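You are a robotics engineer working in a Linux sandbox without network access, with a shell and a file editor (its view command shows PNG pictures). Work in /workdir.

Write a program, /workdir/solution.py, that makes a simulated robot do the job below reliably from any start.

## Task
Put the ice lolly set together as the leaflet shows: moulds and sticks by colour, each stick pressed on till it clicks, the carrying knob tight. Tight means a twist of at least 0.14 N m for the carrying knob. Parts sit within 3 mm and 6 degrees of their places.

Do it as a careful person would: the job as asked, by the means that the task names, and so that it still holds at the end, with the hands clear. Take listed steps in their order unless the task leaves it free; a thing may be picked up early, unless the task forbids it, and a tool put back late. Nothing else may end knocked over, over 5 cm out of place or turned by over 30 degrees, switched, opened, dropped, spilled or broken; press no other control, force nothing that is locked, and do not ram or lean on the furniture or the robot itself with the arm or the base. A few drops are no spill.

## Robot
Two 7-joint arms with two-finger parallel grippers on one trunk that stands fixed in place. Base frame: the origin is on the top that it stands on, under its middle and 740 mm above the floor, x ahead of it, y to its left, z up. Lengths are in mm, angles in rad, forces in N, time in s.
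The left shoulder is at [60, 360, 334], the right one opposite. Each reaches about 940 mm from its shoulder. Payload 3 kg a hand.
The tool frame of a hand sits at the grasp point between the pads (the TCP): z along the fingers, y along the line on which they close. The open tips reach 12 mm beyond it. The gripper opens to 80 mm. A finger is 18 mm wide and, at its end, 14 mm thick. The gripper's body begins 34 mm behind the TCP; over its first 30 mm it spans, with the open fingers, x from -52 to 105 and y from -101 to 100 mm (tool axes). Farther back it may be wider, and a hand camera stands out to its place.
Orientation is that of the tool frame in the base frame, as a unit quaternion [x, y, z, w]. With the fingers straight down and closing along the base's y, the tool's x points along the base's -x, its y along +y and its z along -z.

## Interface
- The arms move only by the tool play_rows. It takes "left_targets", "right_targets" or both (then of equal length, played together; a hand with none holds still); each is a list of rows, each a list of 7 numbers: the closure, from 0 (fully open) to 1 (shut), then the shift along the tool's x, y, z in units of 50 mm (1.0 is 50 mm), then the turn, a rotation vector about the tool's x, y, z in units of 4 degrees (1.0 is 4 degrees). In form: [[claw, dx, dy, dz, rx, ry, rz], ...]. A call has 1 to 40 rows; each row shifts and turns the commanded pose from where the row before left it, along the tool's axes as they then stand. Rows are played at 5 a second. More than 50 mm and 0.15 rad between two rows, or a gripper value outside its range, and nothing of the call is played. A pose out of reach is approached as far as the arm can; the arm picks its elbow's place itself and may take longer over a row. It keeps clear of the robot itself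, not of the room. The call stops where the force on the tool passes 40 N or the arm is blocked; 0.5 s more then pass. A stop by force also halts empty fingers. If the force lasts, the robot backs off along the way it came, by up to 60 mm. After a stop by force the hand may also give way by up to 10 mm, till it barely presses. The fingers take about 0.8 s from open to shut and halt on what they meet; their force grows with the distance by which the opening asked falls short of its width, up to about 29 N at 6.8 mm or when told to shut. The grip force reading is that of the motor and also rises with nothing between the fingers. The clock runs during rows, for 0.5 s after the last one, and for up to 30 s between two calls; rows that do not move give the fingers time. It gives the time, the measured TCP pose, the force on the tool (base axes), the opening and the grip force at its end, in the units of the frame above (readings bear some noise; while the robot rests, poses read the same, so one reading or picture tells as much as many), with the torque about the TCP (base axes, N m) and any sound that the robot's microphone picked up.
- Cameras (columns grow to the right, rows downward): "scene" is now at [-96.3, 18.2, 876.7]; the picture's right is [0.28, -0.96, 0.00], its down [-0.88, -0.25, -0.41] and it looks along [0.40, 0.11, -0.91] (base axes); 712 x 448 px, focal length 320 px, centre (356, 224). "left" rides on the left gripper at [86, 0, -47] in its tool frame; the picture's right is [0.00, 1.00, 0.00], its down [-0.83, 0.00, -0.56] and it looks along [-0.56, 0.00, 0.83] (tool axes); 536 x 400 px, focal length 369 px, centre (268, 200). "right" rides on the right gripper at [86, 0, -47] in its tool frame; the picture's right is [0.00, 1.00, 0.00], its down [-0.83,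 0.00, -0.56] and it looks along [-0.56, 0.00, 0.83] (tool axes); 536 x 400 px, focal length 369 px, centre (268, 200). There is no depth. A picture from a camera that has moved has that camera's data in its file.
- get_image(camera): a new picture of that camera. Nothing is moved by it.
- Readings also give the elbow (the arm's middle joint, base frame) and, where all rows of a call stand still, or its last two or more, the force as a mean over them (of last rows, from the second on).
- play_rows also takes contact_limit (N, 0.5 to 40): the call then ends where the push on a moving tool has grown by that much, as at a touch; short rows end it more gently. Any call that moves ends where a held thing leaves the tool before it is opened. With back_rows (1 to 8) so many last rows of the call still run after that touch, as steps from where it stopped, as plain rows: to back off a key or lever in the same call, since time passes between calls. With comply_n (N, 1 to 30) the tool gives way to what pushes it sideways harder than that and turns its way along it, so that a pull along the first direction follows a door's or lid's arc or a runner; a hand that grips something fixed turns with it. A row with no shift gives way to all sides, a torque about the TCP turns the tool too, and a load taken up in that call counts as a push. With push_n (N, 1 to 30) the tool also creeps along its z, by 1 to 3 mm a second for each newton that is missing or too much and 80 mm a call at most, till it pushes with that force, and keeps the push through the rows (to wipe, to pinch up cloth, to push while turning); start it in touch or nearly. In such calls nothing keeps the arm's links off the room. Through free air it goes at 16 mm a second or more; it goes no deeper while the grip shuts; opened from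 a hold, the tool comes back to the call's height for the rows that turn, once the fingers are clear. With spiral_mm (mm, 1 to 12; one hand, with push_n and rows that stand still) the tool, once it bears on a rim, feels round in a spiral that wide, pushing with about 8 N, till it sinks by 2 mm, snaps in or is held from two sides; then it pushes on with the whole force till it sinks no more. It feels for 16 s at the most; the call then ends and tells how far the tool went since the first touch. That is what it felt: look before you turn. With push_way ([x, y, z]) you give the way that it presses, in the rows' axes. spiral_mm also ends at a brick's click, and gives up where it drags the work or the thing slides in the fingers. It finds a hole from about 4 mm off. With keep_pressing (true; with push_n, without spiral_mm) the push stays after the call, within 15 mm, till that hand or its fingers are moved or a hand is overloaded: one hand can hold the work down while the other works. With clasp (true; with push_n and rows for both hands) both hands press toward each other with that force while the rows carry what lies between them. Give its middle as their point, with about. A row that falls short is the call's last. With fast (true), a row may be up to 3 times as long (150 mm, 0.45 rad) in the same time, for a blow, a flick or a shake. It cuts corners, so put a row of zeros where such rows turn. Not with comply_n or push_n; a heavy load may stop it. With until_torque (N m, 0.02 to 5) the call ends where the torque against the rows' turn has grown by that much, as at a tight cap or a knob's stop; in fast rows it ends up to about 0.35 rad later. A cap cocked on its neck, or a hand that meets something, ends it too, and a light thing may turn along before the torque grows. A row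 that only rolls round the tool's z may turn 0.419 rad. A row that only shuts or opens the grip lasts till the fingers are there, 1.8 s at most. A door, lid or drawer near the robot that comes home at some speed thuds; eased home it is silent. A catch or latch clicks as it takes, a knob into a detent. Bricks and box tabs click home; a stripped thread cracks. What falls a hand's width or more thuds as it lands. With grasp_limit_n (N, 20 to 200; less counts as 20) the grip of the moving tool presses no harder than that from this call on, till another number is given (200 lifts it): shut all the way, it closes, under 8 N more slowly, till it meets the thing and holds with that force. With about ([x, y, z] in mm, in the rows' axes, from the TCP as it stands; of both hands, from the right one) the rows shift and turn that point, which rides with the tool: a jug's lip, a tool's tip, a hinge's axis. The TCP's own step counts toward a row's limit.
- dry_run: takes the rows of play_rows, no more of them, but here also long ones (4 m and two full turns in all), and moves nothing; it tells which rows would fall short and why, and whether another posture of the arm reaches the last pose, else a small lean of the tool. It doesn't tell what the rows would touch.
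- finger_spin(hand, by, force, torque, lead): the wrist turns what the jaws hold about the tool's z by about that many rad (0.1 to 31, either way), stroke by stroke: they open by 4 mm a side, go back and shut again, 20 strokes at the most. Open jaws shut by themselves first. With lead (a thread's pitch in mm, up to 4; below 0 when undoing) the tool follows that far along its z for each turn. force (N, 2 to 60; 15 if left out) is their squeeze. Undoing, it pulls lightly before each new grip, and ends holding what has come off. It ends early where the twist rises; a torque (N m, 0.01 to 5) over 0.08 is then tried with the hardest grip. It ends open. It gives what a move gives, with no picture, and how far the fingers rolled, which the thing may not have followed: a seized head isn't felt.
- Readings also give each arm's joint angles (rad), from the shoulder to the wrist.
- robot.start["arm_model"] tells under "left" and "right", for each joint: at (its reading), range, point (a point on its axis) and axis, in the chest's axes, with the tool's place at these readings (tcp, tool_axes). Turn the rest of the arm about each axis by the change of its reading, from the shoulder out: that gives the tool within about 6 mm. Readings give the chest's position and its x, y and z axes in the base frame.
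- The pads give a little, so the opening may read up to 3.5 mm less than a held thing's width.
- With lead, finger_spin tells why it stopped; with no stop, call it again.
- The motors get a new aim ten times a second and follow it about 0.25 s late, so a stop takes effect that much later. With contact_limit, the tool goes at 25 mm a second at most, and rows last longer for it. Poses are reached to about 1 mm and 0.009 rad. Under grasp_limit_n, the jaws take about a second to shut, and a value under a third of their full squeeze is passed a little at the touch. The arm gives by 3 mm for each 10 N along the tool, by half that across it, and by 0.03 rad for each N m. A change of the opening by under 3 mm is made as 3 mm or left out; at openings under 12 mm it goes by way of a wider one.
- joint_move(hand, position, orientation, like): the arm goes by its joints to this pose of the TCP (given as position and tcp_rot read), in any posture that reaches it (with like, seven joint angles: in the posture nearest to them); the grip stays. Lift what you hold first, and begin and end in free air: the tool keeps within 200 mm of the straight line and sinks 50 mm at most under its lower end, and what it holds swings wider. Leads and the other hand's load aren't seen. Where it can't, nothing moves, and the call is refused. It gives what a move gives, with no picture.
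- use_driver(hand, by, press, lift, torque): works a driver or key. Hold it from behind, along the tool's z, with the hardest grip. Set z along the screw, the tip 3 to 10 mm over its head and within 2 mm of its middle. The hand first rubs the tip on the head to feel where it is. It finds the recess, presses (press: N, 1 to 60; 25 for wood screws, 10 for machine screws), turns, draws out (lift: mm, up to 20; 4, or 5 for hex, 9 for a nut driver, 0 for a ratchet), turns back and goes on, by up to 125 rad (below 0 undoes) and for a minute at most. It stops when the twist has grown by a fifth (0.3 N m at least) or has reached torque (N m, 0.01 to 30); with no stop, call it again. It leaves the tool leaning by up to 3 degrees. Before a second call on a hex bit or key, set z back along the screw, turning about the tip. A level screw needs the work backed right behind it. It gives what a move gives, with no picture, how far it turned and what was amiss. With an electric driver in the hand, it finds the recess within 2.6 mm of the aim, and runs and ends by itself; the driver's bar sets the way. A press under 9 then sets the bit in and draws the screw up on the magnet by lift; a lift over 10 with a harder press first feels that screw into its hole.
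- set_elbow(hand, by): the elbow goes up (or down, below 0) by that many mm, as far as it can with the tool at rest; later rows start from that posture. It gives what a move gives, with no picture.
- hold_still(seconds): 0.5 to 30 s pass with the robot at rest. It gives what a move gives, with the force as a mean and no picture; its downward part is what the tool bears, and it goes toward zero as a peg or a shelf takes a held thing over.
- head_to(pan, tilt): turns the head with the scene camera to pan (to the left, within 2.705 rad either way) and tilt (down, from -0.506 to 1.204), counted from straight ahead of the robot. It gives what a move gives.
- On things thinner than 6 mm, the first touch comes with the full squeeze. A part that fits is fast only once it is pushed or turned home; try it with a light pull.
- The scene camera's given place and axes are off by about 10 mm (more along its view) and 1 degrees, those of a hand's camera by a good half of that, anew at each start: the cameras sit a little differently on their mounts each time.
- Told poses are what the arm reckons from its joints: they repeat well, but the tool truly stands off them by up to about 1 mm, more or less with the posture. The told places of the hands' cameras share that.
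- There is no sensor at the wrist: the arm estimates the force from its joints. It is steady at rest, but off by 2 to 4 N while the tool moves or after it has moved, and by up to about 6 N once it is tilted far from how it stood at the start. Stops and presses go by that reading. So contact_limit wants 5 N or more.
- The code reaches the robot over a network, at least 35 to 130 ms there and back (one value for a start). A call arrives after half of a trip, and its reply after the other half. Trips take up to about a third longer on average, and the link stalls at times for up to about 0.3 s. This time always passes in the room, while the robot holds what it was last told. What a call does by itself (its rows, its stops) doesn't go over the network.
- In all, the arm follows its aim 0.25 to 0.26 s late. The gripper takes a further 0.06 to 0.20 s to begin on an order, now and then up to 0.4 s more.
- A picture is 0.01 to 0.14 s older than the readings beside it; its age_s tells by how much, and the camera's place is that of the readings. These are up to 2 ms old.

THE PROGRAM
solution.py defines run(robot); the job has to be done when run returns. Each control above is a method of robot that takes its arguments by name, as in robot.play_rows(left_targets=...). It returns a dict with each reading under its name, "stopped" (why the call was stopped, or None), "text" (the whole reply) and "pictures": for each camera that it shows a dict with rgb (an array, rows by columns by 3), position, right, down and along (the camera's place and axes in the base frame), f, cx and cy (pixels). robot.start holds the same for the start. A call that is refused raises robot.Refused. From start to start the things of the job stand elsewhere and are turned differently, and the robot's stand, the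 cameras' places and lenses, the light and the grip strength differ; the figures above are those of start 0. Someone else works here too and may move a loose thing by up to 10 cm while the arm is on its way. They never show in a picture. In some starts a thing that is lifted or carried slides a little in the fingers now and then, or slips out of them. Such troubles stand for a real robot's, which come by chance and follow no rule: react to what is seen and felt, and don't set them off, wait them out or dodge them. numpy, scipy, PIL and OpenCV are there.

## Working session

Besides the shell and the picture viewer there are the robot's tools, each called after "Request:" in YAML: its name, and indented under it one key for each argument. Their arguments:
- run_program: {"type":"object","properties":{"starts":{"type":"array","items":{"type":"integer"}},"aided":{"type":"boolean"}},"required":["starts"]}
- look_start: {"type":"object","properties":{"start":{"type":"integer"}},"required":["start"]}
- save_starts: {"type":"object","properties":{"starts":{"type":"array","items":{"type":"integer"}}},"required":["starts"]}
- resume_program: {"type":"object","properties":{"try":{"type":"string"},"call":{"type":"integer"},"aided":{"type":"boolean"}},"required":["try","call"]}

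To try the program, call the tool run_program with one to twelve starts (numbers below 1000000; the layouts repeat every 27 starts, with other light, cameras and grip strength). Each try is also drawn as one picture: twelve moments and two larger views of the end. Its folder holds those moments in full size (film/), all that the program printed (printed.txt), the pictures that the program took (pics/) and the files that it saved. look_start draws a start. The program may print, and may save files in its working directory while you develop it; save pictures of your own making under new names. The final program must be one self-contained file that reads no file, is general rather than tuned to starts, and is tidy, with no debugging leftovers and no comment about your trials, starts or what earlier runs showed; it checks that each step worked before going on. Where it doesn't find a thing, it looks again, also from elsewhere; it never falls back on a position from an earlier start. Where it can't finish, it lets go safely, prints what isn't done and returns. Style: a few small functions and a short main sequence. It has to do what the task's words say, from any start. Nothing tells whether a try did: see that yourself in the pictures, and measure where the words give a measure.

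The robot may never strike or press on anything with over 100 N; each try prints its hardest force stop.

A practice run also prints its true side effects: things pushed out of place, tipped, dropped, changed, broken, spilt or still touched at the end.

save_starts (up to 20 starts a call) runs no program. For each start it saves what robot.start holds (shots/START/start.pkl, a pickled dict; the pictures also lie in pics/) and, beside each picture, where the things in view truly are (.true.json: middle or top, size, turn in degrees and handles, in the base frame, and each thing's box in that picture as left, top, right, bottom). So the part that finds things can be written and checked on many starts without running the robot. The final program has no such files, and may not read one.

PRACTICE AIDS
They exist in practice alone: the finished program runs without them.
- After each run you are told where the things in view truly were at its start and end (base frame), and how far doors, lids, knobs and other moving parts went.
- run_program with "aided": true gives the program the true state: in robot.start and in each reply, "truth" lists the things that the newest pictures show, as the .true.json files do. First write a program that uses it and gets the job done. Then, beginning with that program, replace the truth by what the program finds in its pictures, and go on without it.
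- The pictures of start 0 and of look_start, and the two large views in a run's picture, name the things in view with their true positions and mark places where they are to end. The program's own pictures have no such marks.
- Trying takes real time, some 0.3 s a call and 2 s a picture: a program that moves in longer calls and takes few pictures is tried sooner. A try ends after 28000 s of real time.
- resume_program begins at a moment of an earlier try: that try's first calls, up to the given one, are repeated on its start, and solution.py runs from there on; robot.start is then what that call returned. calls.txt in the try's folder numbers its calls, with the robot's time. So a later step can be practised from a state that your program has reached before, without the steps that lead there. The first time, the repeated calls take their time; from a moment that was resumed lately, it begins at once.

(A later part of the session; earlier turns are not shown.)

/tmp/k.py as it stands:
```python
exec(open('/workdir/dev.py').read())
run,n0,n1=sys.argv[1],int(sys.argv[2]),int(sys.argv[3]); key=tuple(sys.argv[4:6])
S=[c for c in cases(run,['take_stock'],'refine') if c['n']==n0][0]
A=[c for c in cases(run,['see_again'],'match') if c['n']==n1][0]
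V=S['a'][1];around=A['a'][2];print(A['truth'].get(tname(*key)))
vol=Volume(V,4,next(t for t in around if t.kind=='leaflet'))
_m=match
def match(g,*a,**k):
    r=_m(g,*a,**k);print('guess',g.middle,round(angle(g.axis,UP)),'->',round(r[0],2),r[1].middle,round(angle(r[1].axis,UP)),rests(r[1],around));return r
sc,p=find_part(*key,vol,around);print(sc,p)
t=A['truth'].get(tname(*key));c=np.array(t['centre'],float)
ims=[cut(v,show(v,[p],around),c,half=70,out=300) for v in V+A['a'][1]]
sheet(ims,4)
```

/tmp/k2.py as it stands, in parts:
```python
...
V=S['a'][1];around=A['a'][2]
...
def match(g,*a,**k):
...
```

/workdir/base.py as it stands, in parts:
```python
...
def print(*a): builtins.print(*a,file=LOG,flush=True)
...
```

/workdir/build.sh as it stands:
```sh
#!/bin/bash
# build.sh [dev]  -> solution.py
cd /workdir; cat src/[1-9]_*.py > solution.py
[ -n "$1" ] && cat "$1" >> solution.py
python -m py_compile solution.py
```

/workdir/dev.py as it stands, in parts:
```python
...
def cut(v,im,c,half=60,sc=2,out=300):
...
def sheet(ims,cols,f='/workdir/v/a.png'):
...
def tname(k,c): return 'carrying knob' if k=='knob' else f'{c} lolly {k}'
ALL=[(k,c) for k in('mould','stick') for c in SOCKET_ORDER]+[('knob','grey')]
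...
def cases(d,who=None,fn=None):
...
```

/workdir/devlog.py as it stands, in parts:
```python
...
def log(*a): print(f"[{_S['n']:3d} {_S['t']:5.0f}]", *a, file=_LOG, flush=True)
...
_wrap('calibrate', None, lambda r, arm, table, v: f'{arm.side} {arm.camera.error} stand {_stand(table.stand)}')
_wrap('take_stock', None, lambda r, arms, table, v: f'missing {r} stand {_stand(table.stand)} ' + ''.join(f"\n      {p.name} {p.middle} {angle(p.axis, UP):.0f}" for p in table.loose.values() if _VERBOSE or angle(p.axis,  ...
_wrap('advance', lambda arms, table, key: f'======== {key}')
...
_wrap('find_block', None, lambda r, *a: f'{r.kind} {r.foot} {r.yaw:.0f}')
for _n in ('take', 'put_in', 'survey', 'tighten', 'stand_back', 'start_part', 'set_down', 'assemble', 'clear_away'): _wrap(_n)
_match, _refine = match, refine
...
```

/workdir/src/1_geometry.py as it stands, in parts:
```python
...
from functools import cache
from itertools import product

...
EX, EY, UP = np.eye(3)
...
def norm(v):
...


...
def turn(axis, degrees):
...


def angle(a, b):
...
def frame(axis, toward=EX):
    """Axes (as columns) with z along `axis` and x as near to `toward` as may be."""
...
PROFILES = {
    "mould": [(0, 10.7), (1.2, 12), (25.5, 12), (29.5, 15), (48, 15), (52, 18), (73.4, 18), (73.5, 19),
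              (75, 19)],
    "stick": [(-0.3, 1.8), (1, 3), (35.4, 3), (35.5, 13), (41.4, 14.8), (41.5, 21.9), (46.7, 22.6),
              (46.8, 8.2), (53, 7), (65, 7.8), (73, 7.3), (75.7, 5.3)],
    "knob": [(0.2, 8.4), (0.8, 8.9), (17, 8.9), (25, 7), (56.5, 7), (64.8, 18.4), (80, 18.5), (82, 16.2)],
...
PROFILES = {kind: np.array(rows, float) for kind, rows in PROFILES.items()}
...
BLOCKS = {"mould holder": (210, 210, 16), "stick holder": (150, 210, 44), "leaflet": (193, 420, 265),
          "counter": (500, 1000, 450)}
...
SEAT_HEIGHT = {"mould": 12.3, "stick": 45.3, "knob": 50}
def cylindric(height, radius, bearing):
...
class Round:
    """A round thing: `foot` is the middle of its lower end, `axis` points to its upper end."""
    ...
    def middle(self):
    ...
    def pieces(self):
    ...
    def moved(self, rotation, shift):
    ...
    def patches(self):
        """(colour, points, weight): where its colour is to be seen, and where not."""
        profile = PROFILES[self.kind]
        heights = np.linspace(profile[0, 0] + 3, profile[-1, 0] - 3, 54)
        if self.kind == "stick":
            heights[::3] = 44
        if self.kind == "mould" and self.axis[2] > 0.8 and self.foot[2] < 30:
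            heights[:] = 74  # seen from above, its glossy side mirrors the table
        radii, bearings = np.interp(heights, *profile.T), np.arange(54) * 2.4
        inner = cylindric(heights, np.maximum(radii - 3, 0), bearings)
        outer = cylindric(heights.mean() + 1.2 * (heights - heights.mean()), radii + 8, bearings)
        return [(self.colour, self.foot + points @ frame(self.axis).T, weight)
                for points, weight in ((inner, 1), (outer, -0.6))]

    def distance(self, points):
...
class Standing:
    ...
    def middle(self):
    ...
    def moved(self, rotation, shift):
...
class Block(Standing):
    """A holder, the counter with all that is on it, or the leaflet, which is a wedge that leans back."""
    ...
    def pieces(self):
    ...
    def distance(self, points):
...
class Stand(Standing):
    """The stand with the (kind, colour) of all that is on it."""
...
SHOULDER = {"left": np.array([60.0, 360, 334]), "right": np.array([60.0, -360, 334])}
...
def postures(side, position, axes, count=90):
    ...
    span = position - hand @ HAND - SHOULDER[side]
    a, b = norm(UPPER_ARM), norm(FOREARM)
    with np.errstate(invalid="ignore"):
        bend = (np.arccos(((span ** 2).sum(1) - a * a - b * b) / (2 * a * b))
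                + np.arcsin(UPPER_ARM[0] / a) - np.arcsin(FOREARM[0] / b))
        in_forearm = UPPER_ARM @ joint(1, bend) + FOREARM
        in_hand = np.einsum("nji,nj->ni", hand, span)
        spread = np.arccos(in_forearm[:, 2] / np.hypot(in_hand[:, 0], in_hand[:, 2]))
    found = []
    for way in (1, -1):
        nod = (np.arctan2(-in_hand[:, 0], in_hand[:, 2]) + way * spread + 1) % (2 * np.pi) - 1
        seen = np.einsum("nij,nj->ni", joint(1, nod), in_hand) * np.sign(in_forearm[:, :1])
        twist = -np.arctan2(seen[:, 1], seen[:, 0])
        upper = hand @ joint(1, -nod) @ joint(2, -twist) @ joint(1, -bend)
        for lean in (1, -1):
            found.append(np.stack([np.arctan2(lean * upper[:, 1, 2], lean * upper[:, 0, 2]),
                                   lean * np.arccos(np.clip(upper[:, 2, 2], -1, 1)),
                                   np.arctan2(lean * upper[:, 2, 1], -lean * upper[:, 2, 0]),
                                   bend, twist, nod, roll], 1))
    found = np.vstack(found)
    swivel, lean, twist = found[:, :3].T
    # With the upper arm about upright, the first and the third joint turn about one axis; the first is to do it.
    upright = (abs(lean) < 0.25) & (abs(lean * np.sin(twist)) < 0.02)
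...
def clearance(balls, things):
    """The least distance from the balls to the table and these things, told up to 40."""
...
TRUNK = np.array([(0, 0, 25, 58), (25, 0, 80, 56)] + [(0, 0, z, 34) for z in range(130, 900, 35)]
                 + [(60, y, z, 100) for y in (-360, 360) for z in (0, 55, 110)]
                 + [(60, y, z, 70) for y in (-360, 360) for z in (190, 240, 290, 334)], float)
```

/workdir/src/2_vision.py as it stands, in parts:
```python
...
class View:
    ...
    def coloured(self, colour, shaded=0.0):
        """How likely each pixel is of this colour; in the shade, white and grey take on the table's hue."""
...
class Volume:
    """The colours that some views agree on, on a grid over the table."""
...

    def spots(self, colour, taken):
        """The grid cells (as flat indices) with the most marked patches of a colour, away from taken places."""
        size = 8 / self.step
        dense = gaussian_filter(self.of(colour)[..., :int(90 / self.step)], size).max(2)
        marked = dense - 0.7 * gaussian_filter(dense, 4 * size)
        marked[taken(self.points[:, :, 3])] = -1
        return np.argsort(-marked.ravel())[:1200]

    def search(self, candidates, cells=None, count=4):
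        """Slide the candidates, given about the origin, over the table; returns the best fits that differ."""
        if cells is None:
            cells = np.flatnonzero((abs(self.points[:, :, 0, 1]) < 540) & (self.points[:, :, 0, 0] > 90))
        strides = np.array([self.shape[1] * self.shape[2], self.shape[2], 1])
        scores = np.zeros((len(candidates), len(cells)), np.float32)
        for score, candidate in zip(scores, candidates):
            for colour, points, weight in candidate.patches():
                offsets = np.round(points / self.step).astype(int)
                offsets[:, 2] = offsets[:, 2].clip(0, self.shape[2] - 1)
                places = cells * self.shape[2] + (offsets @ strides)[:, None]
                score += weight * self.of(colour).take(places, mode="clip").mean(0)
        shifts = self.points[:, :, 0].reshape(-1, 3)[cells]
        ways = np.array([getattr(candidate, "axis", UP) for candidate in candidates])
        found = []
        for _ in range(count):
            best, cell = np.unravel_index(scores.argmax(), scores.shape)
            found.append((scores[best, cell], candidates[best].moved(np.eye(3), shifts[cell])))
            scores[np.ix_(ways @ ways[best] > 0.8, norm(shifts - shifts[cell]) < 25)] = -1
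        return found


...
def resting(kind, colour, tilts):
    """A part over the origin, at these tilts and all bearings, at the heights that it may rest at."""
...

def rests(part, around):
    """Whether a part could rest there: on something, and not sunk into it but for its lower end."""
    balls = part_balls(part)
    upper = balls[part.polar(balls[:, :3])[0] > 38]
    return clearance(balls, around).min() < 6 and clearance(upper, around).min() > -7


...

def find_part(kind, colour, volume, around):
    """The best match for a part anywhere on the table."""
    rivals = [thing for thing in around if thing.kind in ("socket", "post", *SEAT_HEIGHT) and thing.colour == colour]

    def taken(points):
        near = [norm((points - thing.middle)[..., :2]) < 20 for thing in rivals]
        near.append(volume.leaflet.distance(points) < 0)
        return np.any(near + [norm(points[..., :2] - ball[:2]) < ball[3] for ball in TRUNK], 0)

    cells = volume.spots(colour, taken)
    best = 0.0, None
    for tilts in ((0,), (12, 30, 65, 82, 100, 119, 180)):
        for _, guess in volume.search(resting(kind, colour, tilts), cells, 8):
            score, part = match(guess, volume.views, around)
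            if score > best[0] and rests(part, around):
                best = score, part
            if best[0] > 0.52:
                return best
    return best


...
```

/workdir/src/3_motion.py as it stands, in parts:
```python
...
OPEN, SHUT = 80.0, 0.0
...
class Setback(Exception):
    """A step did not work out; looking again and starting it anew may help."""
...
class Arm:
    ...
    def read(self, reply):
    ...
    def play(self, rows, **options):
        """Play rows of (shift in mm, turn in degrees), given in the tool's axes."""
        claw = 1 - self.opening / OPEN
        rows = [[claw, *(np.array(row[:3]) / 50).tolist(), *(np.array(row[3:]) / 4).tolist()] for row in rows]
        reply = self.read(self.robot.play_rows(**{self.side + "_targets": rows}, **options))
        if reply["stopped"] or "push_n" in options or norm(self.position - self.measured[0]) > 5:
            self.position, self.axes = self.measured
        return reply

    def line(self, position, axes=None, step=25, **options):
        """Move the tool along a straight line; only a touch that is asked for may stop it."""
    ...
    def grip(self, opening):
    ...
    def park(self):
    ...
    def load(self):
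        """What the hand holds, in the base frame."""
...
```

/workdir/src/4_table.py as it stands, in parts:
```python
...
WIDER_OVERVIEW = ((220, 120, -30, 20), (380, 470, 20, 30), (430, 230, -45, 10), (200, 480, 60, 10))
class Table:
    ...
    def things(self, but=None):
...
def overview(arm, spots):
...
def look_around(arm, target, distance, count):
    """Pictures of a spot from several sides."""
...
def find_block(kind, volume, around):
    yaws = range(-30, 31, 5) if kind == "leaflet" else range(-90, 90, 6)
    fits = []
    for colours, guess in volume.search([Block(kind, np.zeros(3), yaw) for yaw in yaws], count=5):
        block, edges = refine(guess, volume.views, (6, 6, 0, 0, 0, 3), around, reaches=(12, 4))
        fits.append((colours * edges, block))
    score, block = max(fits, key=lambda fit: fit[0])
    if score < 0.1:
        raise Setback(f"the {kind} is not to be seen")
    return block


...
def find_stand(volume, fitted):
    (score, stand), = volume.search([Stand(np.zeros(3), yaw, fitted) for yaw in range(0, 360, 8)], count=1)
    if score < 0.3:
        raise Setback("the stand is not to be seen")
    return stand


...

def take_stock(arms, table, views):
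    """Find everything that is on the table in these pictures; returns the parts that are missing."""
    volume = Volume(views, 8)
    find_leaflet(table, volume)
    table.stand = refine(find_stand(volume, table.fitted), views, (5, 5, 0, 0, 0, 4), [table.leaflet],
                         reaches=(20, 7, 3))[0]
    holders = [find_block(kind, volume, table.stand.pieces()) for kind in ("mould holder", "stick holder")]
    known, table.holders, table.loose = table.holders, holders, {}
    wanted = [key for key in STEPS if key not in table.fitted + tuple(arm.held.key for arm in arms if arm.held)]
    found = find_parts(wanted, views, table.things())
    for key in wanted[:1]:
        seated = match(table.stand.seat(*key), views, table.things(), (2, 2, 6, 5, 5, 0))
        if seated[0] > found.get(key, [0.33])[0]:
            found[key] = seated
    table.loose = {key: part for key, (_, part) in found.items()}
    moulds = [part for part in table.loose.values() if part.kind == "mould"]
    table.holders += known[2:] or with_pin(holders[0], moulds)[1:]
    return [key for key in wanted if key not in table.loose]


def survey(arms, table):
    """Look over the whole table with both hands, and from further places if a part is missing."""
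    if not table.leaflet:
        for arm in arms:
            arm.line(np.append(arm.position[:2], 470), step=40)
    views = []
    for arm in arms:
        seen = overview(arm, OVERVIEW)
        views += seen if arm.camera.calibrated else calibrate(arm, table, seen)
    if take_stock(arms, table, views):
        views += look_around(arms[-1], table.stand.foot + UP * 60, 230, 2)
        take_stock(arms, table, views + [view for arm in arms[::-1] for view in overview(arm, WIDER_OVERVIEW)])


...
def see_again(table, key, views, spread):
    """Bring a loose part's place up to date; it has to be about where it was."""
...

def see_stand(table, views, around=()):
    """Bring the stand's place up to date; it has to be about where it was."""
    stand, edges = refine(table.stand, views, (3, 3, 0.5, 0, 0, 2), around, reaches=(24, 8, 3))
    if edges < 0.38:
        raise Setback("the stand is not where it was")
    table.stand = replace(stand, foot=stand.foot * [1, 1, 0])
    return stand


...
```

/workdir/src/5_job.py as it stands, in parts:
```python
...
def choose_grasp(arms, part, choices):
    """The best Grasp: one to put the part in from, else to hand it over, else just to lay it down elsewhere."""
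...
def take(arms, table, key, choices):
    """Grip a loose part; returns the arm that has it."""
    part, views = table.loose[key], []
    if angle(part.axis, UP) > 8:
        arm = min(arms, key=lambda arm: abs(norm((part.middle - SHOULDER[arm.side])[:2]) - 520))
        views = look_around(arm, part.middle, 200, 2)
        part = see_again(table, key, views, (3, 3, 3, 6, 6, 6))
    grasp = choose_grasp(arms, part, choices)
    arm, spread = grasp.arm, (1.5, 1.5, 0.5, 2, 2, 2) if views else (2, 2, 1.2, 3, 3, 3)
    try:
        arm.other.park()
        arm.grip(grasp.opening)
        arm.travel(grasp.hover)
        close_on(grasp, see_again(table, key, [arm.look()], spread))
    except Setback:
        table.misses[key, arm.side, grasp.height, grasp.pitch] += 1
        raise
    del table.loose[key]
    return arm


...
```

```bash
cd /workdir; cp -r src /tmp/src_037; python - <<'E'
p='src/1_geometry.py'; s=open(p).read()
s=s.replace("from itertools import product","from itertools import islice, product")
open(p,'w').write(s)
p='src/2_vision.py'; s=open(p).read()
s=s.replace('''    def search(self, candidates, cells=None, count=4):
        """Slide the candidates, given about the origin, over the table; returns the best fits that differ."""''',
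'''    def search(self, candidates, cells=None):
        """Slide the candidates, given about the origin, over the table; yields fits that differ, the best first."""''')
s=s.replace('''        found = []
        for _ in range(count):
            best, cell = np.unravel_index(scores.argmax(), scores.shape)
            found.append((scores[best, cell], candidates[best].moved(np.eye(3), shifts[cell])))
            scores[np.ix_(ways @ ways[best] > 0.8, norm(shifts - shifts[cell]) < 25)] = -1
        return found
''','''        heights = np.array([candidate.middle[2] for candidate in candidates])
        for _ in range(30):
            best, cell = np.unravel_index(scores.argmax(), scores.shape)
            yield scores[best, cell], candidates[best].moved(np.eye(3), shifts[cell])
            alike = (ways @ ways[best] > 0.8) & (abs(heights - heights[best]) < 20)
            scores[np.ix_(alike, norm(shifts - shifts[cell]) < 25)] = -1
''')
s=s.replace('''def rests(part, around):''','''def rests(part, around, slack=0):''')
s=s.replace('''    return clearance(balls, around).min() < 6 and clearance(upper, around).min() > -7''',
'''    return clearance(balls, around) < 6 + slack and clearance(upper, around) > -7 - slack''')
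a=s.index('def find_part(kind'); 
s=s[:a]+'''def find_part(kind, colour, volume, around, near=None):
    """The best match for a part anywhere on the table, or only near a given point."""
    rivals = [thing for thing in around if thing.kind in ("socket", "post", *SEAT_HEIGHT) and thing.colour == colour]

    def barred(points):
        bars = [norm((points - thing.middle)[..., :2]) < 20 for thing in rivals]
        bars += [norm(points[..., :2] - ball[:2]) < ball[3] for ball in TRUNK]
        bars += [] if near is None else [norm((points - near)[..., :2]) > 80]
        return np.any(bars + [volume.leaflet.distance(points) < 0], 0)

    cells = volume.spots(colour, barred)
    best = 0.0, None
    for tilts, count in (((0,), 8), ((12, 30), 4), ((65, 82, 100, 119), 8), ((150, 180), 4)):
        guesses = (guess for _, guess in volume.search(resting(kind, colour, tilts), cells) if rests(guess, around, 7))
        for guess in islice(guesses, count):
            score, part = match(guess, volume.views, around)
            if score > best[0] and rests(part, around):
                best = score, part
            if best[0] > 0.52:
                return best
    return best


def find_parts(wanted, views, around, least):
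    """(score, part) for each wanted (kind, colour) that scores at least so much; the better claim has a spot."""
    volume, found = Volume(views, 4, next(thing for thing in around if thing.kind == "leaflet")), {}
    claims = {key: find_part(*key, volume, around) for key in wanted}
    while claims:
        key = max(claims, key=lambda key: claims[key][0])
        score, part = claims.pop(key)
        if score < least:
            break
        found[key], around = (score, part), around + [part]
        for other, (score, rival) in claims.items():
            apart = norm(rival.middle - part.middle) if rival else 0
            if apart < 30 or score < 0.4 and (apart < 90 or rival.colour == part.colour):
                claims[other] = find_part(*other, volume, around)
    return found
'''
s=s.replace('''    def spots(self, colour, taken):
        """The grid cells (as flat indices) with the most marked patches of a colour, away from taken places."""''',
'''    def spots(self, colour, barred):
        """The grid cells (as flat indices) with the most marked patches of a colour, but for barred places."""''')
s=s.replace("marked[taken(self.points","marked[barred(self.points")
open(p,'w').write(s)
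p='src/4_table.py'; s=open(p).read()
s=s.replace('''in volume.search([Block(kind, np.zeros(3), yaw) for yaw in yaws], count=5):''','''in islice(volume.search([Block(kind, np.zeros(3), yaw) for yaw in yaws]), 5):''')
s=s.replace('''    (score, stand), = volume.search([Stand(np.zeros(3), yaw, fitted) for yaw in range(0, 360, 8)], count=1)''',
'''    score, stand = next(volume.search([Stand(np.zeros(3), yaw, fitted) for yaw in range(0, 360, 8)]))''')
s=s.replace('''def take_stock(arms, table, views):
    """Find everything that is on the table in these pictures; returns the parts that are missing."""''',
'''def take_stock(arms, table, views, least):
    """Find everything that is on the table in these pictures; returns the parts that score less than `least`."""''')
s=s.replace("find_parts(wanted, views, table.things())","find_parts(wanted, views, table.things(), least)")
s=s.replace("if seated[0] > found.get(key, [0.33])[0]:","if seated[0] > max(found.get(key, [0])[0], 0.33):")
s=s.replace('''    if take_stock(arms, table, views):
        views += look_around(arms[-1], table.stand.foot + UP * 60, 230, 2)
        take_stock(arms, table, views + [view for arm in arms[::-1] for view in overview(arm, WIDER_OVERVIEW)])''',
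'''    if take_stock(arms, table, views, 0.3):
        views += look_around(arms[-1], table.stand.foot + UP * 60, 230, 2)
        views += [view for arm in arms[::-1] for view in overview(arm, WIDER_OVERVIEW)]
        take_stock(arms, table, views, 0.15)''')
s=s.replace('''def see_stand(table''','''def inspect(arms, table, key):
    """Look at a loose part from two sides, and search all about there for how it lies."""
    known, around = table.loose[key], table.things(but=key)
    arm = min(arms, key=lambda arm: abs(norm((known.middle - SHOULDER[arm.side])[:2]) - 520))
    views = look_around(arm, known.middle, 200, 2)
    fits = [match(known, views, around, (3, 3, 3, 6, 6, 6), (24, 9, 3))]
    if fits[0][0] < 0.5:
        fits.append(find_part(*key, Volume(views, 4, table.leaflet), around, known.middle))
    table.loose[key] = max(fits, key=lambda fit: fit[0])[1]
    see_again(table, key, views, (3, 3, 3, 6, 6, 6))


def see_stand(table''')
open(p,'w').write(s)
p='src/5_job.py'; s=open(p).read()
a=s.index("    part, views = table.loose[key], []"); b=s.index("    try:\n        arm.other.park()")
s=s[:a]+'''    in_doubt = angle(table.loose[key].axis, UP) > 8 or any(miss[0] == key for miss in table.misses)
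    if in_doubt:
        inspect(arms, table, key)
    grasp = choose_grasp(arms, table.loose[key], choices)
    arm, spread = grasp.arm, (1.5, 1.5, 0.5, 2, 2, 2) if in_doubt else (2, 2, 1.2, 3, 3, 3)
'''+s[b:]
open(p,'w').write(s)
p='devlog.py'; s=open(p).read()
s=s.replace("lambda r, arms, table, v: f'missing","lambda r, arms, table, v, l: f'missing")
s=s.replace("for _n in ('take',","for _n in ('inspect', 'take',")
open(p,'w').write(s)
E
grep -n "misses" src/*.py; python /tmp/k.py 037_start65 479 490 knob grey | tail -8; python /tmp/k2.py 037_start63 193 201 mould purple | tail -4; ls -d runs/*/cases.pkl | wc -l; nproc
```

```text
src/2_vision.py:195:    misses = offsets - (slopes @ change)[:, None]
src/2_vision.py:196:    return thing, (clarity * np.exp(-0.5 * misses ** 2)).max(1).sum() / (len(misses) + 8)
src/4_table.py:20:        self.misses = Counter()
src/5_job.py:101:            grasp.cost += 2 * arm.table.misses[part.key, arm.side, way.height, way.pitch]
src/5_job.py:174:    in_doubt = angle(table.loose[key].axis, UP) > 8 or any(miss[0] == key for miss in table.misses)
src/5_job.py:185:        table.misses[key, arm.side, grasp.height, grasp.pitch] += 1
guess [493.12 361.05  30.92] 82 -> 0.14 [505.3  359.61  32.26] 75 True
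guess [482.92 370.6   25.1 ] 65 -> 0.15 [482.34 376.19  23.75] 66 True
guess [484.   369.19  25.1 ] 65 -> 0.15 [482.46 366.17  24.71] 67 True
guess [505.19 377.    59.52] 150 -> 0.16 [509.52 374.25  55.1 ] 145 True
guess [505.19 359.    59.52] 150 -> 0.21 [508.82 353.31  56.74] 145 True
guess [490.54 363.47  51.52] 150 -> 0.22 [502.74 364.91  51.  ] 165 False
guess [ 16.27 -54.47  43.52] 150 -> 0.19 [ 18.04 -45.45  45.03] 147 True
0.33269170879699117 Round(kind='knob', colour='grey', foot=array([485.54, 366.02,   7.46]), axis=array([-0.18, -0.02,  0.98]))
guess [ 360.23 -215.91   37.83] 30 -> 0.36 [ 356.97 -218.79   30.86] 34 False
guess [264.23 415.91  45.83] 30 -> 0.2 [263.32 416.81  46.16] 31 False
guess [235.83 411.58  42.22] 65 -> 0.56 [234.21 415.73  31.39] 75 True
0.5567556624052676 Round(kind='mould', colour='purple', foot=array([225.15, 380.72,  21.48]), axis=array([0.24, 0.93, 0.26]))
43
2
```

```bash
cd /workdir; sed -i 's/((150, 180), 4)/((180,), 4)/' src/2_vision.py; python /tmp/k.py 037_start65 479 490 knob grey | tail -5
cat > /tmp/reg.py <<'E'
exec(open('/workdir/dev.py').read())
# regression of find_parts on stored surveys: compare with the truth seen at the part's next see_again
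for d in sys.argv[1:]:
    raw=pickle.load(open(glob.glob(f'/workdir/runs/{d}/cases.pkl')[0],'rb'))
    SA=[c for c in cases(d,['see_again'],'match')]
    for S in cases(d,['take_stock'],'refine'):
        nxt=[c for c in SA if c['n']>S['n']]
        if not nxt: continue
        around=nxt[0]['a'][2];k=max(i for i,t in enumerate(around) if t.kind=='pin')
        stand=S['r'][0];fixed=stand.pieces()+[t for t in around[:k+1] if t.kind in BLOCKS or t.kind=='pin']
        wanted=[k for k in ALL if k not in stand.fitted]
        t=time.time();F=find_parts(wanted,S['a'][1],fixed,.3);out=[]
        for key in wanted:
            c=next((c for c in nxt if c['a'][0].key==key),None);T=c and c['truth'].get(tname(*key))
            if key not in F: out.append(f'MISSING {key}')
            elif T:
                sc,p=F[key];e=norm(p.middle-T['centre']);dt=angle(p.axis,UP)-T['tilt']
                if e>7 or abs(dt)>12 or sc<.34: out.append(f'{p.name} sc {sc:.2f} err {e:.0f} tilt {angle(p.axis,UP):.0f}/{T["tilt"]}')
        print(d,S['n'],f'{time.time()-t:.0f}s',out,flush=True)
E
(python /tmp/reg.py $(cd runs; ls -d 037_*) > /tmp/r1.txt 2>&1 &  python /tmp/reg.py $(cd runs; ls -d 036_* 032_*) > /tmp/r2.txt 2>&1; wait); cat /tmp/r1.txt /tmp/r2.txt
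```

```text
guess [236.   56.   40.9] 180 -> 0.19 [237.33  68.85  41.73] 160 False
guess [248.   96.   40.9] 180 -> 0.18 [237.   103.06  40.65] 163 False
guess [ 500.  -480.    40.9] 180 -> 0.01 [ 503.84 -479.27   41.78] 171 True
guess [248.   52.   84.9] 180 -> 0.15 [253.16  60.34  81.26] 167 True
0.33269170879699117 Round(kind='knob', colour='grey', foot=array([485.54, 366.02,   7.46]), axis=array([-0.18, -0.02,  0.98]))
037_start55 52 13s []
037_start57 50 10s []
037_start57 103 12s []
037_start58 49 13s []
037_start63 51 13s []
037_start63 105 17s []
037_start63 193 18s ['purple mould sc 0.56 err 8 tilt 75/98']
037_start63 229 20s []
037_start63 265 17s ['purple mould sc 0.52 err 10 tilt 73/98']
037_start63 301 16s ['purple mould sc 0.52 err 10 tilt 74/98']
037_start63 337 15s ['purple mould sc 0.52 err 9 tilt 74/98']
037_start63 373 12s ['purple mould sc 0.55 err 9 tilt 74/98']
037_start63 409 12s ['purple mould sc 0.54 err 8 tilt 75/98']
037_start63 445 12s ['purple mould sc 0.54 err 10 tilt 73/98']
037_start63 481 15s ['purple mould sc 0.53 err 9 tilt 73/98']
037_start63 757 3s []
037_start65 48 16s []
037_start65 218 16s []
037_start65 447 5s ['carrying knob sc 0.30 err 16 tilt 3/180']
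037_start65 479 5s ['carrying knob sc 0.33 err 15 tilt 10/180']
037_start65 518 4s ['carrying knob sc 0.33 err 16 tilt 8/180']
037_start65 557 5s ['carrying knob sc 0.33 err 17 tilt 8/180']
037_start65 596 7s ["MISSING ('knob', 'grey')"]
037_start65 625 5s []
037_start65 649 4s ["MISSING ('knob', 'grey')"]
037_start65 678 5s []
037_start65 702 5s ["MISSING ('knob', 'grey')"]
037_start65 731 5s []
037_start65 755 5s ['carrying knob sc 0.31 err 18 tilt 7/180']
037_start65 791 4s ['carrying knob sc 0.34 err 17 tilt 9/180']
037_start65 830 5s ['carrying knob sc 0.33 err 17 tilt 8/180']
037_start65 864 5s ["MISSING ('knob', 'grey')"]
037_start65 893 5s []
037_start65 917 5s ['carrying knob sc 0.35 err 18 tilt 10/180']
037_start65 956 5s ["MISSING ('knob', 'grey')"]
037_start65 985 5s []
037_start65 1009 5s ['carrying knob sc 0.33 err 16 tilt 10/180']
037_start69 52 13s []
037_start72 52 13s []
037_start72 88 9s []
037_start72 209 11s []
037_start72 489 2s []
037_start75 51 15s ['carrying knob sc 0.53 err 8 tilt 82/81']
037_start77 50 7s ['carrying knob sc 0.56 err 8 tilt 83/81']
037_start78 51 8s []
037_start79 50 4s []
037_start80 50 16s []
037_start80 188 12s []
032_start0 51 16s ['red stick sc 0.54 err 70 tilt 13/119']
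032_start0 86 19s ['red stick sc 0.51 err 69 tilt 11/119']
032_start0 186 17s ['red stick sc 0.52 err 69 tilt 11/119']
032_start0 391 5s []
032_start2 52 29s []
032_start2 345 8s ["MISSING ('stick', 'red')"]
032_start21 52 28s []
032_start21 345 9s ["MISSING ('stick', 'red')"]
032_start5 50 36s ['carrying knob sc 0.69 err 40 tilt 82/99']
032_start5 310 3s []
032_start6 51 16s []
032_start6 87 11s []
032_start6 150 12s []
032_start7 49 11s []
036_start10 50 9s []
036_start12 50 15s []
036_start13 51 11s []
036_start14 50 18s []
036_start16 52 13s []
036_start17 51 9s []
036_start19 53 21s []
036_start19 232 7s []
036_start20 49 31s []
036_start20 336 4s ["MISSING ('knob', 'grey')"]
036_start20 365 5s ["MISSING ('knob', 'grey')"]
036_start20 402 5s []
036_start22 51 17s []
036_start8 50 17s []
```

```bash
cd /workdir; cat > /tmp/k3.py <<'E'
exec(open('/workdir/dev.py').read())
run,n0,n1=sys.argv[1],int(sys.argv[2]),int(sys.argv[3]); key=tuple(sys.argv[4:6])
S=[c for c in cases(run,['take_stock'],'refine') if c['n']==n0][0]
A=[c for c in cases(run,['see_again'],'match') if c['n']==n1][0]
V=S['a'][1];around=A['a'][2];known=A['a'][0]
vol=Volume(V,4,next(t for t in around if t.kind=='leaflet'))
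cells=vol.spots('grey',lambda p:p[...,0]<-999)
for s,g in islice(vol.search(resting(*key,(180,)),cells),14): print(round(s,2),g.middle,rests(g,around,7))
g=Round(*key,np.array([489,371,98.]),-UP);print(match(g,V,around),rests(g,around), match(g,A['a'][1],around))
sheet([cut(v,cv2.cvtColor((v.coloured('grey')*255).astype(np.uint8),8),g.middle,sc=1,half=70) for v in V[:2]+A['a'][1]],4)
_m=match
def match(g,*a,**k):
    r=_m(g,*a,**k);print('guess',g.middle,round(angle(g.axis,UP)),'->',round(r[0],2),r[1].middle,round(angle(r[1].axis,UP)),rests(r[1],around));return r
print(find_part(*key,Volume(A['a'][1],4,vol.leaflet),around,known.middle))
E
python /tmp/k3.py 037_start65 479 490 knob grey
```

```text
0.45 [492.  372.   84.9] False
0.35 [484.  360.   40.9] False
0.33 [332.  412.   40.9] False
0.32 [404.  412.   40.9] False
0.32 [ 84.  -20.   84.9] False
0.31 [332.  336.   40.9] False
0.3 [332.  416.   84.9] False
0.3 [44.  28.  40.9] True
0.3 [ 16.  -44.   40.9] True
0.28 [500.  380.   40.9] False
0.27 [-12.    0.   84.9] False
0.27 [ 52.  -28.   40.9] True
0.27 [236.   56.   40.9] True
0.26 [-32.  -16.   84.9] False
(np.float64(0.49987534240907), Round(kind='knob', colour='grey', foot=array([487.92, 370.6 , 100.14]), axis=array([ 0.01,  0.  , -1.  ]))) True (np.float64(0.5175881058066027), Round(kind='knob', colour='grey', foot=array([488.35, 371.05,  99.91]), axis=array([-0., -0., -1.])))
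guess [488.  364.   40.9] 0 -> 0.13 [489.88 360.02  47.48] 5 True
guess [508.  380.   56.9] 0 -> 0.1 [504.09 383.41  53.41] 6 True
guess [416.  340.   56.9] 0 -> 0.07 [417.36 337.34  60.24] 10 True
guess [412.  404.   44.9] 0 -> 0.05 [410.86 407.22  47.28] 5 True
guess [456.  348.   48.9] 0 -> 0.11 [453.3  346.64  50.42] 9 True
guess [532.  388.   40.9] 0 -> 0.08 [527.55 389.62  43.48] 6 True
guess [520.  312.   40.9] 0 -> 0.09 [521.24 308.4   39.98] 4 True
guess [532.  336.   40.9] 0 -> 0.12 [533.14 330.27  42.01] 8 True
guess [501.19 369.    47.62] 30 -> 0.12 [502.63 375.57  46.85] 37 True
guess [483.36 360.    41.75] 12 -> 0.14 [484.21 356.92  42.88] 13 True
guess [502.54 375.47  55.62] 30 -> 0.13 [506.54 371.95  56.05] 30 False
guess [412.27 337.53  47.62] 30 -> 0.1 [412.08 339.09  46.3 ] 19 True
guess [410.6  337.08  33.1 ] 65 -> 0.08 [409.92 331.51  31.22] 77 True
guess [494.6  361.08  25.1 ] 65 -> 0.13 [490.53 359.74  26.74] 53 True
guess [490.5  365.04  51.04] 119 -> 0.11 [488.03 370.45  52.06] 120 True
guess [417.29 340.    43.04] 119 -> 0.1 [414.72 344.3   39.27] 116 False
guess [409.08 338.6   33.1 ] 65 -> 0.13 [408.16 342.77  35.61] 63 True
guess [502.01 370.01  33.1 ] 65 -> 0.12 [503.53 369.54  31.07] 59 True
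guess [469.4  354.92  33.1 ] 65 -> 0.09 [463.61 355.84  28.57] 68 True
guess [466.5  357.04  43.04] 119 -> 0.21 [471.94 360.72  41.16] 128 False
guess [476.  360.   48.9] 180 -> 0.28 [480.53 366.62  48.83] 180 False
guess [500.  376.   56.9] 180 -> 0.19 [496.58 377.39  49.22] 172 False
guess [416.  340.   48.9] 180 -> 0.27 [413.97 337.35  40.47] 173 False
guess [524.  384.   40.9] 180 -> 0.1 [523.97 388.18  40.77] 172 True
(np.float64(0.1375999275498898), Round(kind='knob', colour='grey', foot=array([493.26, 359.68,   2.89]), axis=array([-0.22, -0.07,  0.97])))
```

View /workdir/v/a.png

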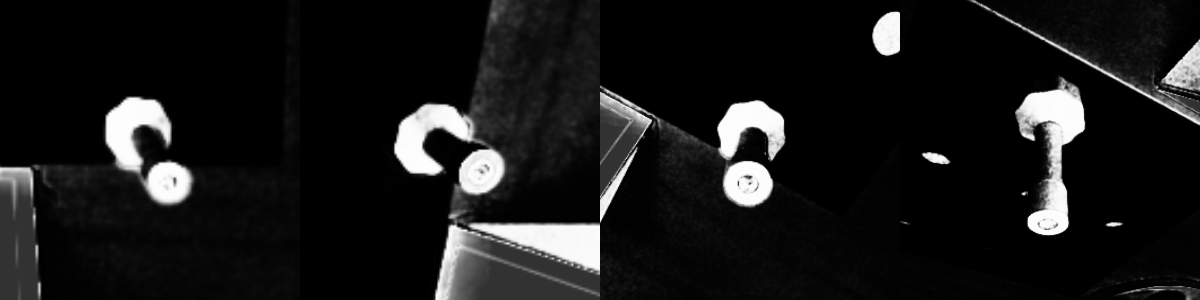

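```bash
cd /workdir; cat > /tmp/k4.py <<'E'
exec(open('/workdir/dev.py').read())
key=('knob','grey');true=np.array([489,371,57.])
sets=[]
SA=[c for c in cases('037_start65',['see_again'],'match') if c['n']>440]
around=SA[0]['a'][2];leaf=next(t for t in around if t.kind=='leaflet')
for c in [c for c in cases('037_start65',['take_stock'],'refine') if c['n'] in(447,479,596,625)]: sets.append((c['n'],c['a'][1],None))
seen=set()
for c in SA:
    if c['n'] not in seen and c['n']<810: sets.append((c['n'],c['a'][1],true)); seen.add(c['n'])
old=Round.patches
def mk(h_in,neg):
    def patches(self):
        if self.axis[2]>-.9: return old(self)
        profile=PROFILES[self.kind];heights=np.resize(h_in,54).astype(float)
        radii,bearings=np.interp(heights,*profile.T),np.arange(54)*2.4
        inner=cylindric(heights,np.maximum(radii-3,0),bearings)
        outer=cylindric(heights.mean()+1.2*(heights-heights.mean()),radii+8,bearings) if neg=='all' else cylindric(np.full(54,76.),26.5,bearings)
        return [(self.colour,self.foot+p@frame(self.axis).T,w) for p,w in((inner,1),(outer,-.6))]
    return patches
V={'old':old,'ends all':mk([3,79],'all'),'ends head':mk([3,79],'head'),'3,66 all':mk([3,66],'all'),'3,66 head':mk([3,66],'head'),'1,64,72 head':mk([1,64,72],'head')}
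for n,views,near in sets:
    vol=Volume(views,4,leaf)
    cells=vol.spots('grey',lambda p:(p[...,0]<100) if near is None else norm((p-near)[...,:2])>80)
    print(n,len(views))
    for name,f in V.items():
        Round.patches=f
        G=[(s,g) for s,g in vol.search(resting(*key,(180,)),cells) if rests(g,around,7)][:4]
        Round.patches=old
        print('   ',name,[(round(float(s),2),(g.middle-true).round().tolist(),round(float(match(g,views,around)[0]),2)) for s,g in G if norm(g.middle-true)<40])
E
python /tmp/k4.py
```

```text
447 6
    old []
    ends all [(0.56, [3.0, 1.0, -0.0], 0.51)]
    ends head [(0.54, [3.0, 1.0, -0.0], 0.51)]
    3,66 all [(0.58, [3.0, 1.0, -8.0], 0.51)]
    3,66 head [(0.59, [3.0, 1.0, -8.0], 0.51)]
    1,64,72 head [(0.55, [3.0, 1.0, -8.0], 0.51)]
479 6
    old []
    ends all [(0.55, [3.0, 1.0, -0.0], 0.5)]
    ends head [(0.54, [3.0, 1.0, -0.0], 0.5)]
    3,66 all [(0.58, [3.0, 1.0, -0.0], 0.5)]
    3,66 head [(0.57, [3.0, 1.0, -8.0], 0.49)]
    1,64,72 head [(0.54, [3.0, 1.0, -0.0], 0.5)]
596 6
    old []
    ends all [(0.54, [3.0, 1.0, -0.0], 0.51)]
    ends head [(0.53, [3.0, 1.0, -0.0], 0.51)]
    3,66 all [(0.57, [-1.0, 1.0, -0.0], 0.51)]
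    3,66 head [(0.58, [-1.0, 1.0, -0.0], 0.51)]
    1,64,72 head [(0.54, [3.0, 1.0, -8.0], 0.5)]
625 14
    old [(0.34, [11.0, 1.0, -0.0], 0.54)]
    ends all [(0.57, [3.0, 1.0, -0.0], 0.54)]
    ends head [(0.55, [3.0, 1.0, -0.0], 0.54)]
    3,66 all [(0.62, [-1.0, 1.0, -0.0], 0.54)]
    3,66 head [(0.63, [-1.0, 1.0, -0.0], 0.54)]
    1,64,72 head [(0.57, [-1.0, 1.0, -0.0], 0.54)]
451 1
    old [(0.23, [27.0, 13.0, -16.0], 0.31), (0.19, [-17.0, -15.0, -0.0], 0.12)]
    ends all [(0.54, [27.0, 13.0, -16.0], 0.31), (0.4, [3.0, 5.0, -0.0], 0.5), (0.09, [-13.0, -15.0, -0.0], 0.15)]
    ends head [(0.37, [-1.0, 1.0, -0.0], 0.5)]
    3,66 all [(0.54, [3.0, 1.0, -0.0], 0.5), (0.1, [-17.0, -19.0, -0.0], 0.12)]
    3,66 head [(0.55, [3.0, 1.0, -0.0], 0.5), (0.05, [-5.0, 25.0, -8.0], 0.06)]
    1,64,72 head [(0.52, [15.0, 9.0, -8.0], 0.47), (0.23, [-5.0, -7.0, -0.0], 0.43), (0.1, [35.0, -7.0, -16.0], 0.07)]
490 2
    old [(0.46, [-13.0, -11.0, -8.0], 0.28), (0.4, [11.0, 5.0, -0.0], 0.19)]
    ends all [(0.55, [3.0, 1.0, -0.0], 0.52), (0.09, [11.0, -23.0, -0.0], 0.06)]
    ends head [(0.53, [3.0, 1.0, -0.0], 0.52)]
    3,66 all [(0.61, [-1.0, 1.0, -0.0], 0.52), (0.08, [23.0, -15.0, -0.0], 0.05), (0.06, [-17.0, 21.0, -0.0], 0.03)]
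    3,66 head [(0.6, [-1.0, 1.0, -0.0], 0.52)]
    1,64,72 head [(0.55, [-1.0, 1.0, -0.0], 0.52), (0.09, [11.0, -23.0, -8.0], 0.06)]
529 2
    old [(0.39, [-9.0, -7.0, -0.0], 0.44), (0.33, [15.0, 1.0, -8.0], 0.18), (0.11, [35.0, 17.0, -0.0], 0.08), (0.08, [31.0, -19.0, -16.0], 0.08)]
    ends all [(0.53, [3.0, 1.0, -0.0], 0.5), (0.09, [-5.0, -27.0, -8.0], 0.07)]
    ends head [(0.52, [3.0, 1.0, -0.0], 0.5)]
    3,66 all [(0.6, [-1.0, 1.0, -0.0], 0.5)]
    3,66 head [(0.6, [-1.0, 1.0, -0.0], 0.5), (0.2, [31.0, 13.0, -16.0], 0.1)]
    1,64,72 head [(0.54, [-1.0, 1.0, -0.0], 0.5), (0.17, [31.0, 13.0, -16.0], 0.1)]
568 2
    old [(0.38, [-9.0, -7.0, -0.0], 0.36), (0.32, [15.0, 1.0, -8.0], 0.18), (0.1, [35.0, 17.0, -0.0], 0.07), (0.09, [31.0, -19.0, -16.0], 0.06)]
    ends all [(0.51, [3.0, 1.0, -0.0], 0.47), (0.09, [11.0, -23.0, -0.0], 0.08)]
    ends head [(0.49, [3.0, 1.0, -0.0], 0.47), (0.2, [31.0, 13.0, -16.0], 0.1), (0.09, [-17.0, 17.0, -0.0], 0.09)]
    3,66 all [(0.57, [-1.0, 1.0, -0.0], 0.47), (0.14, [27.0, 9.0, -16.0], 0.1)]
    3,66 head [(0.57, [-1.0, 1.0, -0.0], 0.47), (0.15, [27.0, 9.0, -16.0], 0.1)]
    1,64,72 head [(0.52, [-1.0, 1.0, -0.0], 0.47), (0.16, [31.0, 13.0, -16.0], 0.1)]
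763 1
    old [(0.11, [35.0, 9.0, -0.0], 0.09)]
    ends all [(0.37, [7.0, 1.0, -0.0], 0.42), (0.34, [35.0, 5.0, -8.0], 0.07)]
    ends head [(0.59, [-5.0, -3.0, -0.0], 0.51), (0.32, [35.0, 5.0, -8.0], 0.07)]
    3,66 all [(0.3, [35.0, 5.0, -8.0], 0.07), (0.12, [-13.0, 29.0, -8.0], 0.03)]
    3,66 head [(0.32, [27.0, 1.0, -8.0], 0.12)]
    1,64,72 head [(0.21, [31.0, 5.0, -16.0], 0.04), (0.09, [-29.0, -23.0, -0.0], 0.07)]
802 2
    old [(0.38, [7.0, -3.0, -0.0], 0.51), (0.14, [31.0, 9.0, -0.0], 0.09), (0.11, [27.0, -19.0, -16.0], 0.08), (0.09, [-9.0, 17.0, -8.0], 0.12)]
    ends all [(0.53, [3.0, 1.0, -0.0], 0.51), (0.09, [11.0, -23.0, -0.0], 0.1)]
    ends head [(0.51, [3.0, 1.0, -0.0], 0.51), (0.08, [-17.0, 17.0, -0.0], 0.11)]
    3,66 all [(0.59, [-1.0, 1.0, -0.0], 0.51), (0.09, [23.0, -15.0, -0.0], 0.08)]
    3,66 head [(0.59, [-1.0, 1.0, -0.0], 0.51), (0.19, [31.0, 13.0, -16.0], 0.1)]
    1,64,72 head [(0.53, [-1.0, 1.0, -0.0], 0.51), (0.17, [31.0, 13.0, -16.0], 0.1)]
```

```bash
cd /workdir; python - <<'E'
p='src/1_geometry.py'; s=open(p).read()
s=s.replace('''        if self.kind == "stick":
            heights[::3] = 44''','''        if self.axis[2] < -0.9:
            heights = np.resize(heights[[0, -1]], 54)  # stood on its head, it shows mainly its two ends
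        if self.kind == "stick":
            heights[::3] = 44''')
open(p,'w').write(s)
E
grep -B1 'slipped out' runs/*/log.txt | grep -v '^--' | cut -c1-150 | sed 's/runs.//; s/log.txt//; s/play_rows//'
```

```text
018_start1/-[108   220]      right {} [325.3 379.6 149.8] gap 0.0 F [-1.5 -1.5  0.3] stopped in row 4 (right hand): the held thin
018_start1/:[108   220] !! start_part the yellow mould slipped out of the fingers
021_start0/-[ 41    84]     joint_move right {} [211.6  17.5 395.2] gap 0.0 F [ 0.  -0.9  1.4] stopped (right hand): the held thing left t
021_start0/:[ 41    84] !! survey the blue mould slipped out of the fingers
021_start18/-[106   174]     joint_move right {} [259.9 170.9 207. ] gap 0.0 F [-0.3 -0.7  0. ] stopped (right hand): the held thing left 
021_start18/:[106   174] !! put_in the white mould slipped out of the fingers
023_start0/-[ 93   182]      right {} [178.1 119.8 216.3] gap 0.0 F [ 2.  -2.3  1.4] stopped in row 8 (right hand): the held thin
023_start0/:[ 93   182] !! put_in the yellow mould slipped out of the fingers
023_start0/-[121   244]      right {} [126.7 207.7 119.9] gap 0.0 F [ 1.6 -2.1  1.8] stopped in row 5 (right hand): the held thin
023_start0/:[121   244] !! start_part the yellow mould slipped out of the fingers
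023_start18/-[ 37    80]      right {} [341.7 154.  155. ] gap 0.0 F [ 0.2  0.  -0.8] stopped in row 4 (right hand): the held thi
023_start18/:[ 37    80] !! start_part the blue mould slipped out of the fingers
023_start18/-[ 67   142]     joint_move left {} [355.8 148.6 181.7] gap 0.0 F [-0.3  2.1 -0.1] stopped (left hand): the held thing left th
023_start18/:[ 67   142] !! put_in the blue mould slipped out of the fingers
032_start0/-[ 59    96]      right {} [292.  237.  150.6] gap 0.0 F [ 1.6 -2.  -0.1] stopped in row 4 (right hand): the held thin
032_start0/:[ 59    96] !! start_part the blue mould slipped out of the fingers
032_start0/-[158   275]      right {} [196.  119.2 261.1] gap 0.0 F [ 1.  -0.8  2.3] stopped in row 6 (right hand): the held thin
032_start0/:[158   275] !! put_in the yellow mould slipped out of the fingers
032_start6/-[ 58    88]      right {} [351.  237.4 155. ] gap 0.0 F [-0.9 -1.8 -0.8] stopped in row 4 (right hand): the held thin
032_start6/:[ 58    88] !! start_part the blue mould slipped out of the fingers
032_start6/-[122   185]      right {'contact_limit': 11} [265.7  14.8 165.5] gap 0.0 F [-0.9 -0.8  1.1] stopped in row 10 (right 
032_start6/:[122   185] !! put_in the green mould slipped out of the fingers
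036_start19/-[205   360]      left {} [ 220.7 -271.3  150.1] gap 0.0 F [-1.3 -1.6 -0.4] stopped in row 4 (left hand): the held th
036_start19/:[205   360] !! start_part the green stick slipped out of the fingers
037_start57/-[ 76   112]      right {} [261.3 230.5 180.1] gap 0.0 F [-0.4 -0.2 -1.4] stopped in row 5 (right hand): the held thi
037_start57/:[ 76   112] !! start_part the green mould slipped out of the fingers
037_start63/-[ 78   138]      right {} [211.5 212.4 180.3] gap 18.1 F [-3.4 -1.4  3.1] stopped in row 5 (right hand): the held th
037_start63/:[ 78   138] !! start_part the green mould slipped out of the fingers
037_start63/-[166   277]      right {} [279.8 358.7 172.2] gap 0.0 F [-3.6  0.   1.5] stopped in row 5 (right hand): the held thi
037_start63/:[166   277] !! start_part the purple mould slipped out of the fingers
037_start63/-[731  1173]      left {} [377.5 348.  144.7] gap 0.0 F [ 2.   2.1 -0.5] stopped in row 5 (left hand): the held thing
037_start63/:[731  1173] !! start_part the carrying knob slipped out of the fingers
037_start65/-[191   304]      left {} [295.4 -14.4 139.5] gap 0.0 F [-1.   2.2 -0.9] stopped in row 5 (left hand): the held thing
037_start65/:[191   304] !! start_part the blue stick slipped out of the fingers
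037_start65/-[420   638]      left {} [490.3 364.9 143. ] gap 0.0 F [-1.3  1.2 -0.5] stopped in row 5 (left hand): the held thing
037_start65/:[420   638] !! start_part the carrying knob slipped out of the fingers
037_start72/-[ 59    84]      right {} [341.6 154.2 178.3] gap 0.0 F [0.7 0.6 1.6] stopped in row 5 (right hand): the held thing 
037_start72/:[ 59    84] !! start_part the blue mould slipped out of the fingers
037_start72/-[181   277]     joint_move right {} [262.9 196.9 197.4] gap 0.0 F [ 1.1 -0.9  1.1] stopped (right hand): the held thing left 
037_start72/:[181   277] !! put_in the white mould slipped out of the fingers
037_start72/-[460   675]      right {} [426.1 268.9 119.5] gap 0.0 F [-0.6 -0.6  1.9] stopped in row 4 (right hand): the held thi
037_start72/:[460   675] !! start_part the carrying knob slipped out of the fingers
037_start80/-[161   256]      right {} [410.3 290.3 151.2] gap 0.0 F [-0.1  0.2  0.7] stopped in row 4 (right hand): the held thi
037_start80/:[161   256] !! start_part the red mould slipped out of the fingers
```

```bash
cd /workdir; cat > drop_part.py <<'E'

# ---- forced drops (stress test of the recovery)
ATTEMPTS = 40
_take0, _aim0 = take, aim
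_D = dict(n=0, later=False, rng=None)
def _drop(arm):
    name = arm.held.name; arm.held = None; _D['n'] += 1
    log('DROP', name, arm.position)
    arm.grip(OPEN); arm.robot.hold_still(seconds=1.5)
    raise Setback('dropped ' + name)
def take(arms, table, key, choices):
    arm = _take0(arms, table, key, choices)
    if _D['rng'] is None: _D['rng'] = np.random.default_rng(int(abs(arms[0].camera.error).sum() * 1000))
    r = _D['rng']; _D['later'] = False
    if len(choices) > 10 and (key[0] == 'knob' and _D.setdefault('k', 0) < 2 or r.random() < 0.4 and _D['n'] < 6):
        if key[0] == 'knob': _D['k'] += 1
        if r.random() < 0.3: _D['later'] = True
        else:
            arm.line(arm.position + UP * r.uniform(70, 100))
            arm.line(arm.position + np.append(r.uniform(-15, 15, 2), 0), turn(r.uniform(-1, 1, 3) * [1, 1, 0], 8) @ arm.axes)
            _drop(arm)
    return arm
def aim(arm, table, height, stand_checked=False):
    if _D['later']:
        _D['later'] = False
        arm.line(arm.position + np.append(_D['rng'].uniform(-25, 25, 2), 0))
        _drop(arm)
    return _aim0(arm, table, height, stand_checked)
E
cat devlog.py drop_part.py > devdrop.py; ./build.sh devdrop.py
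```

```text
(no output)
```

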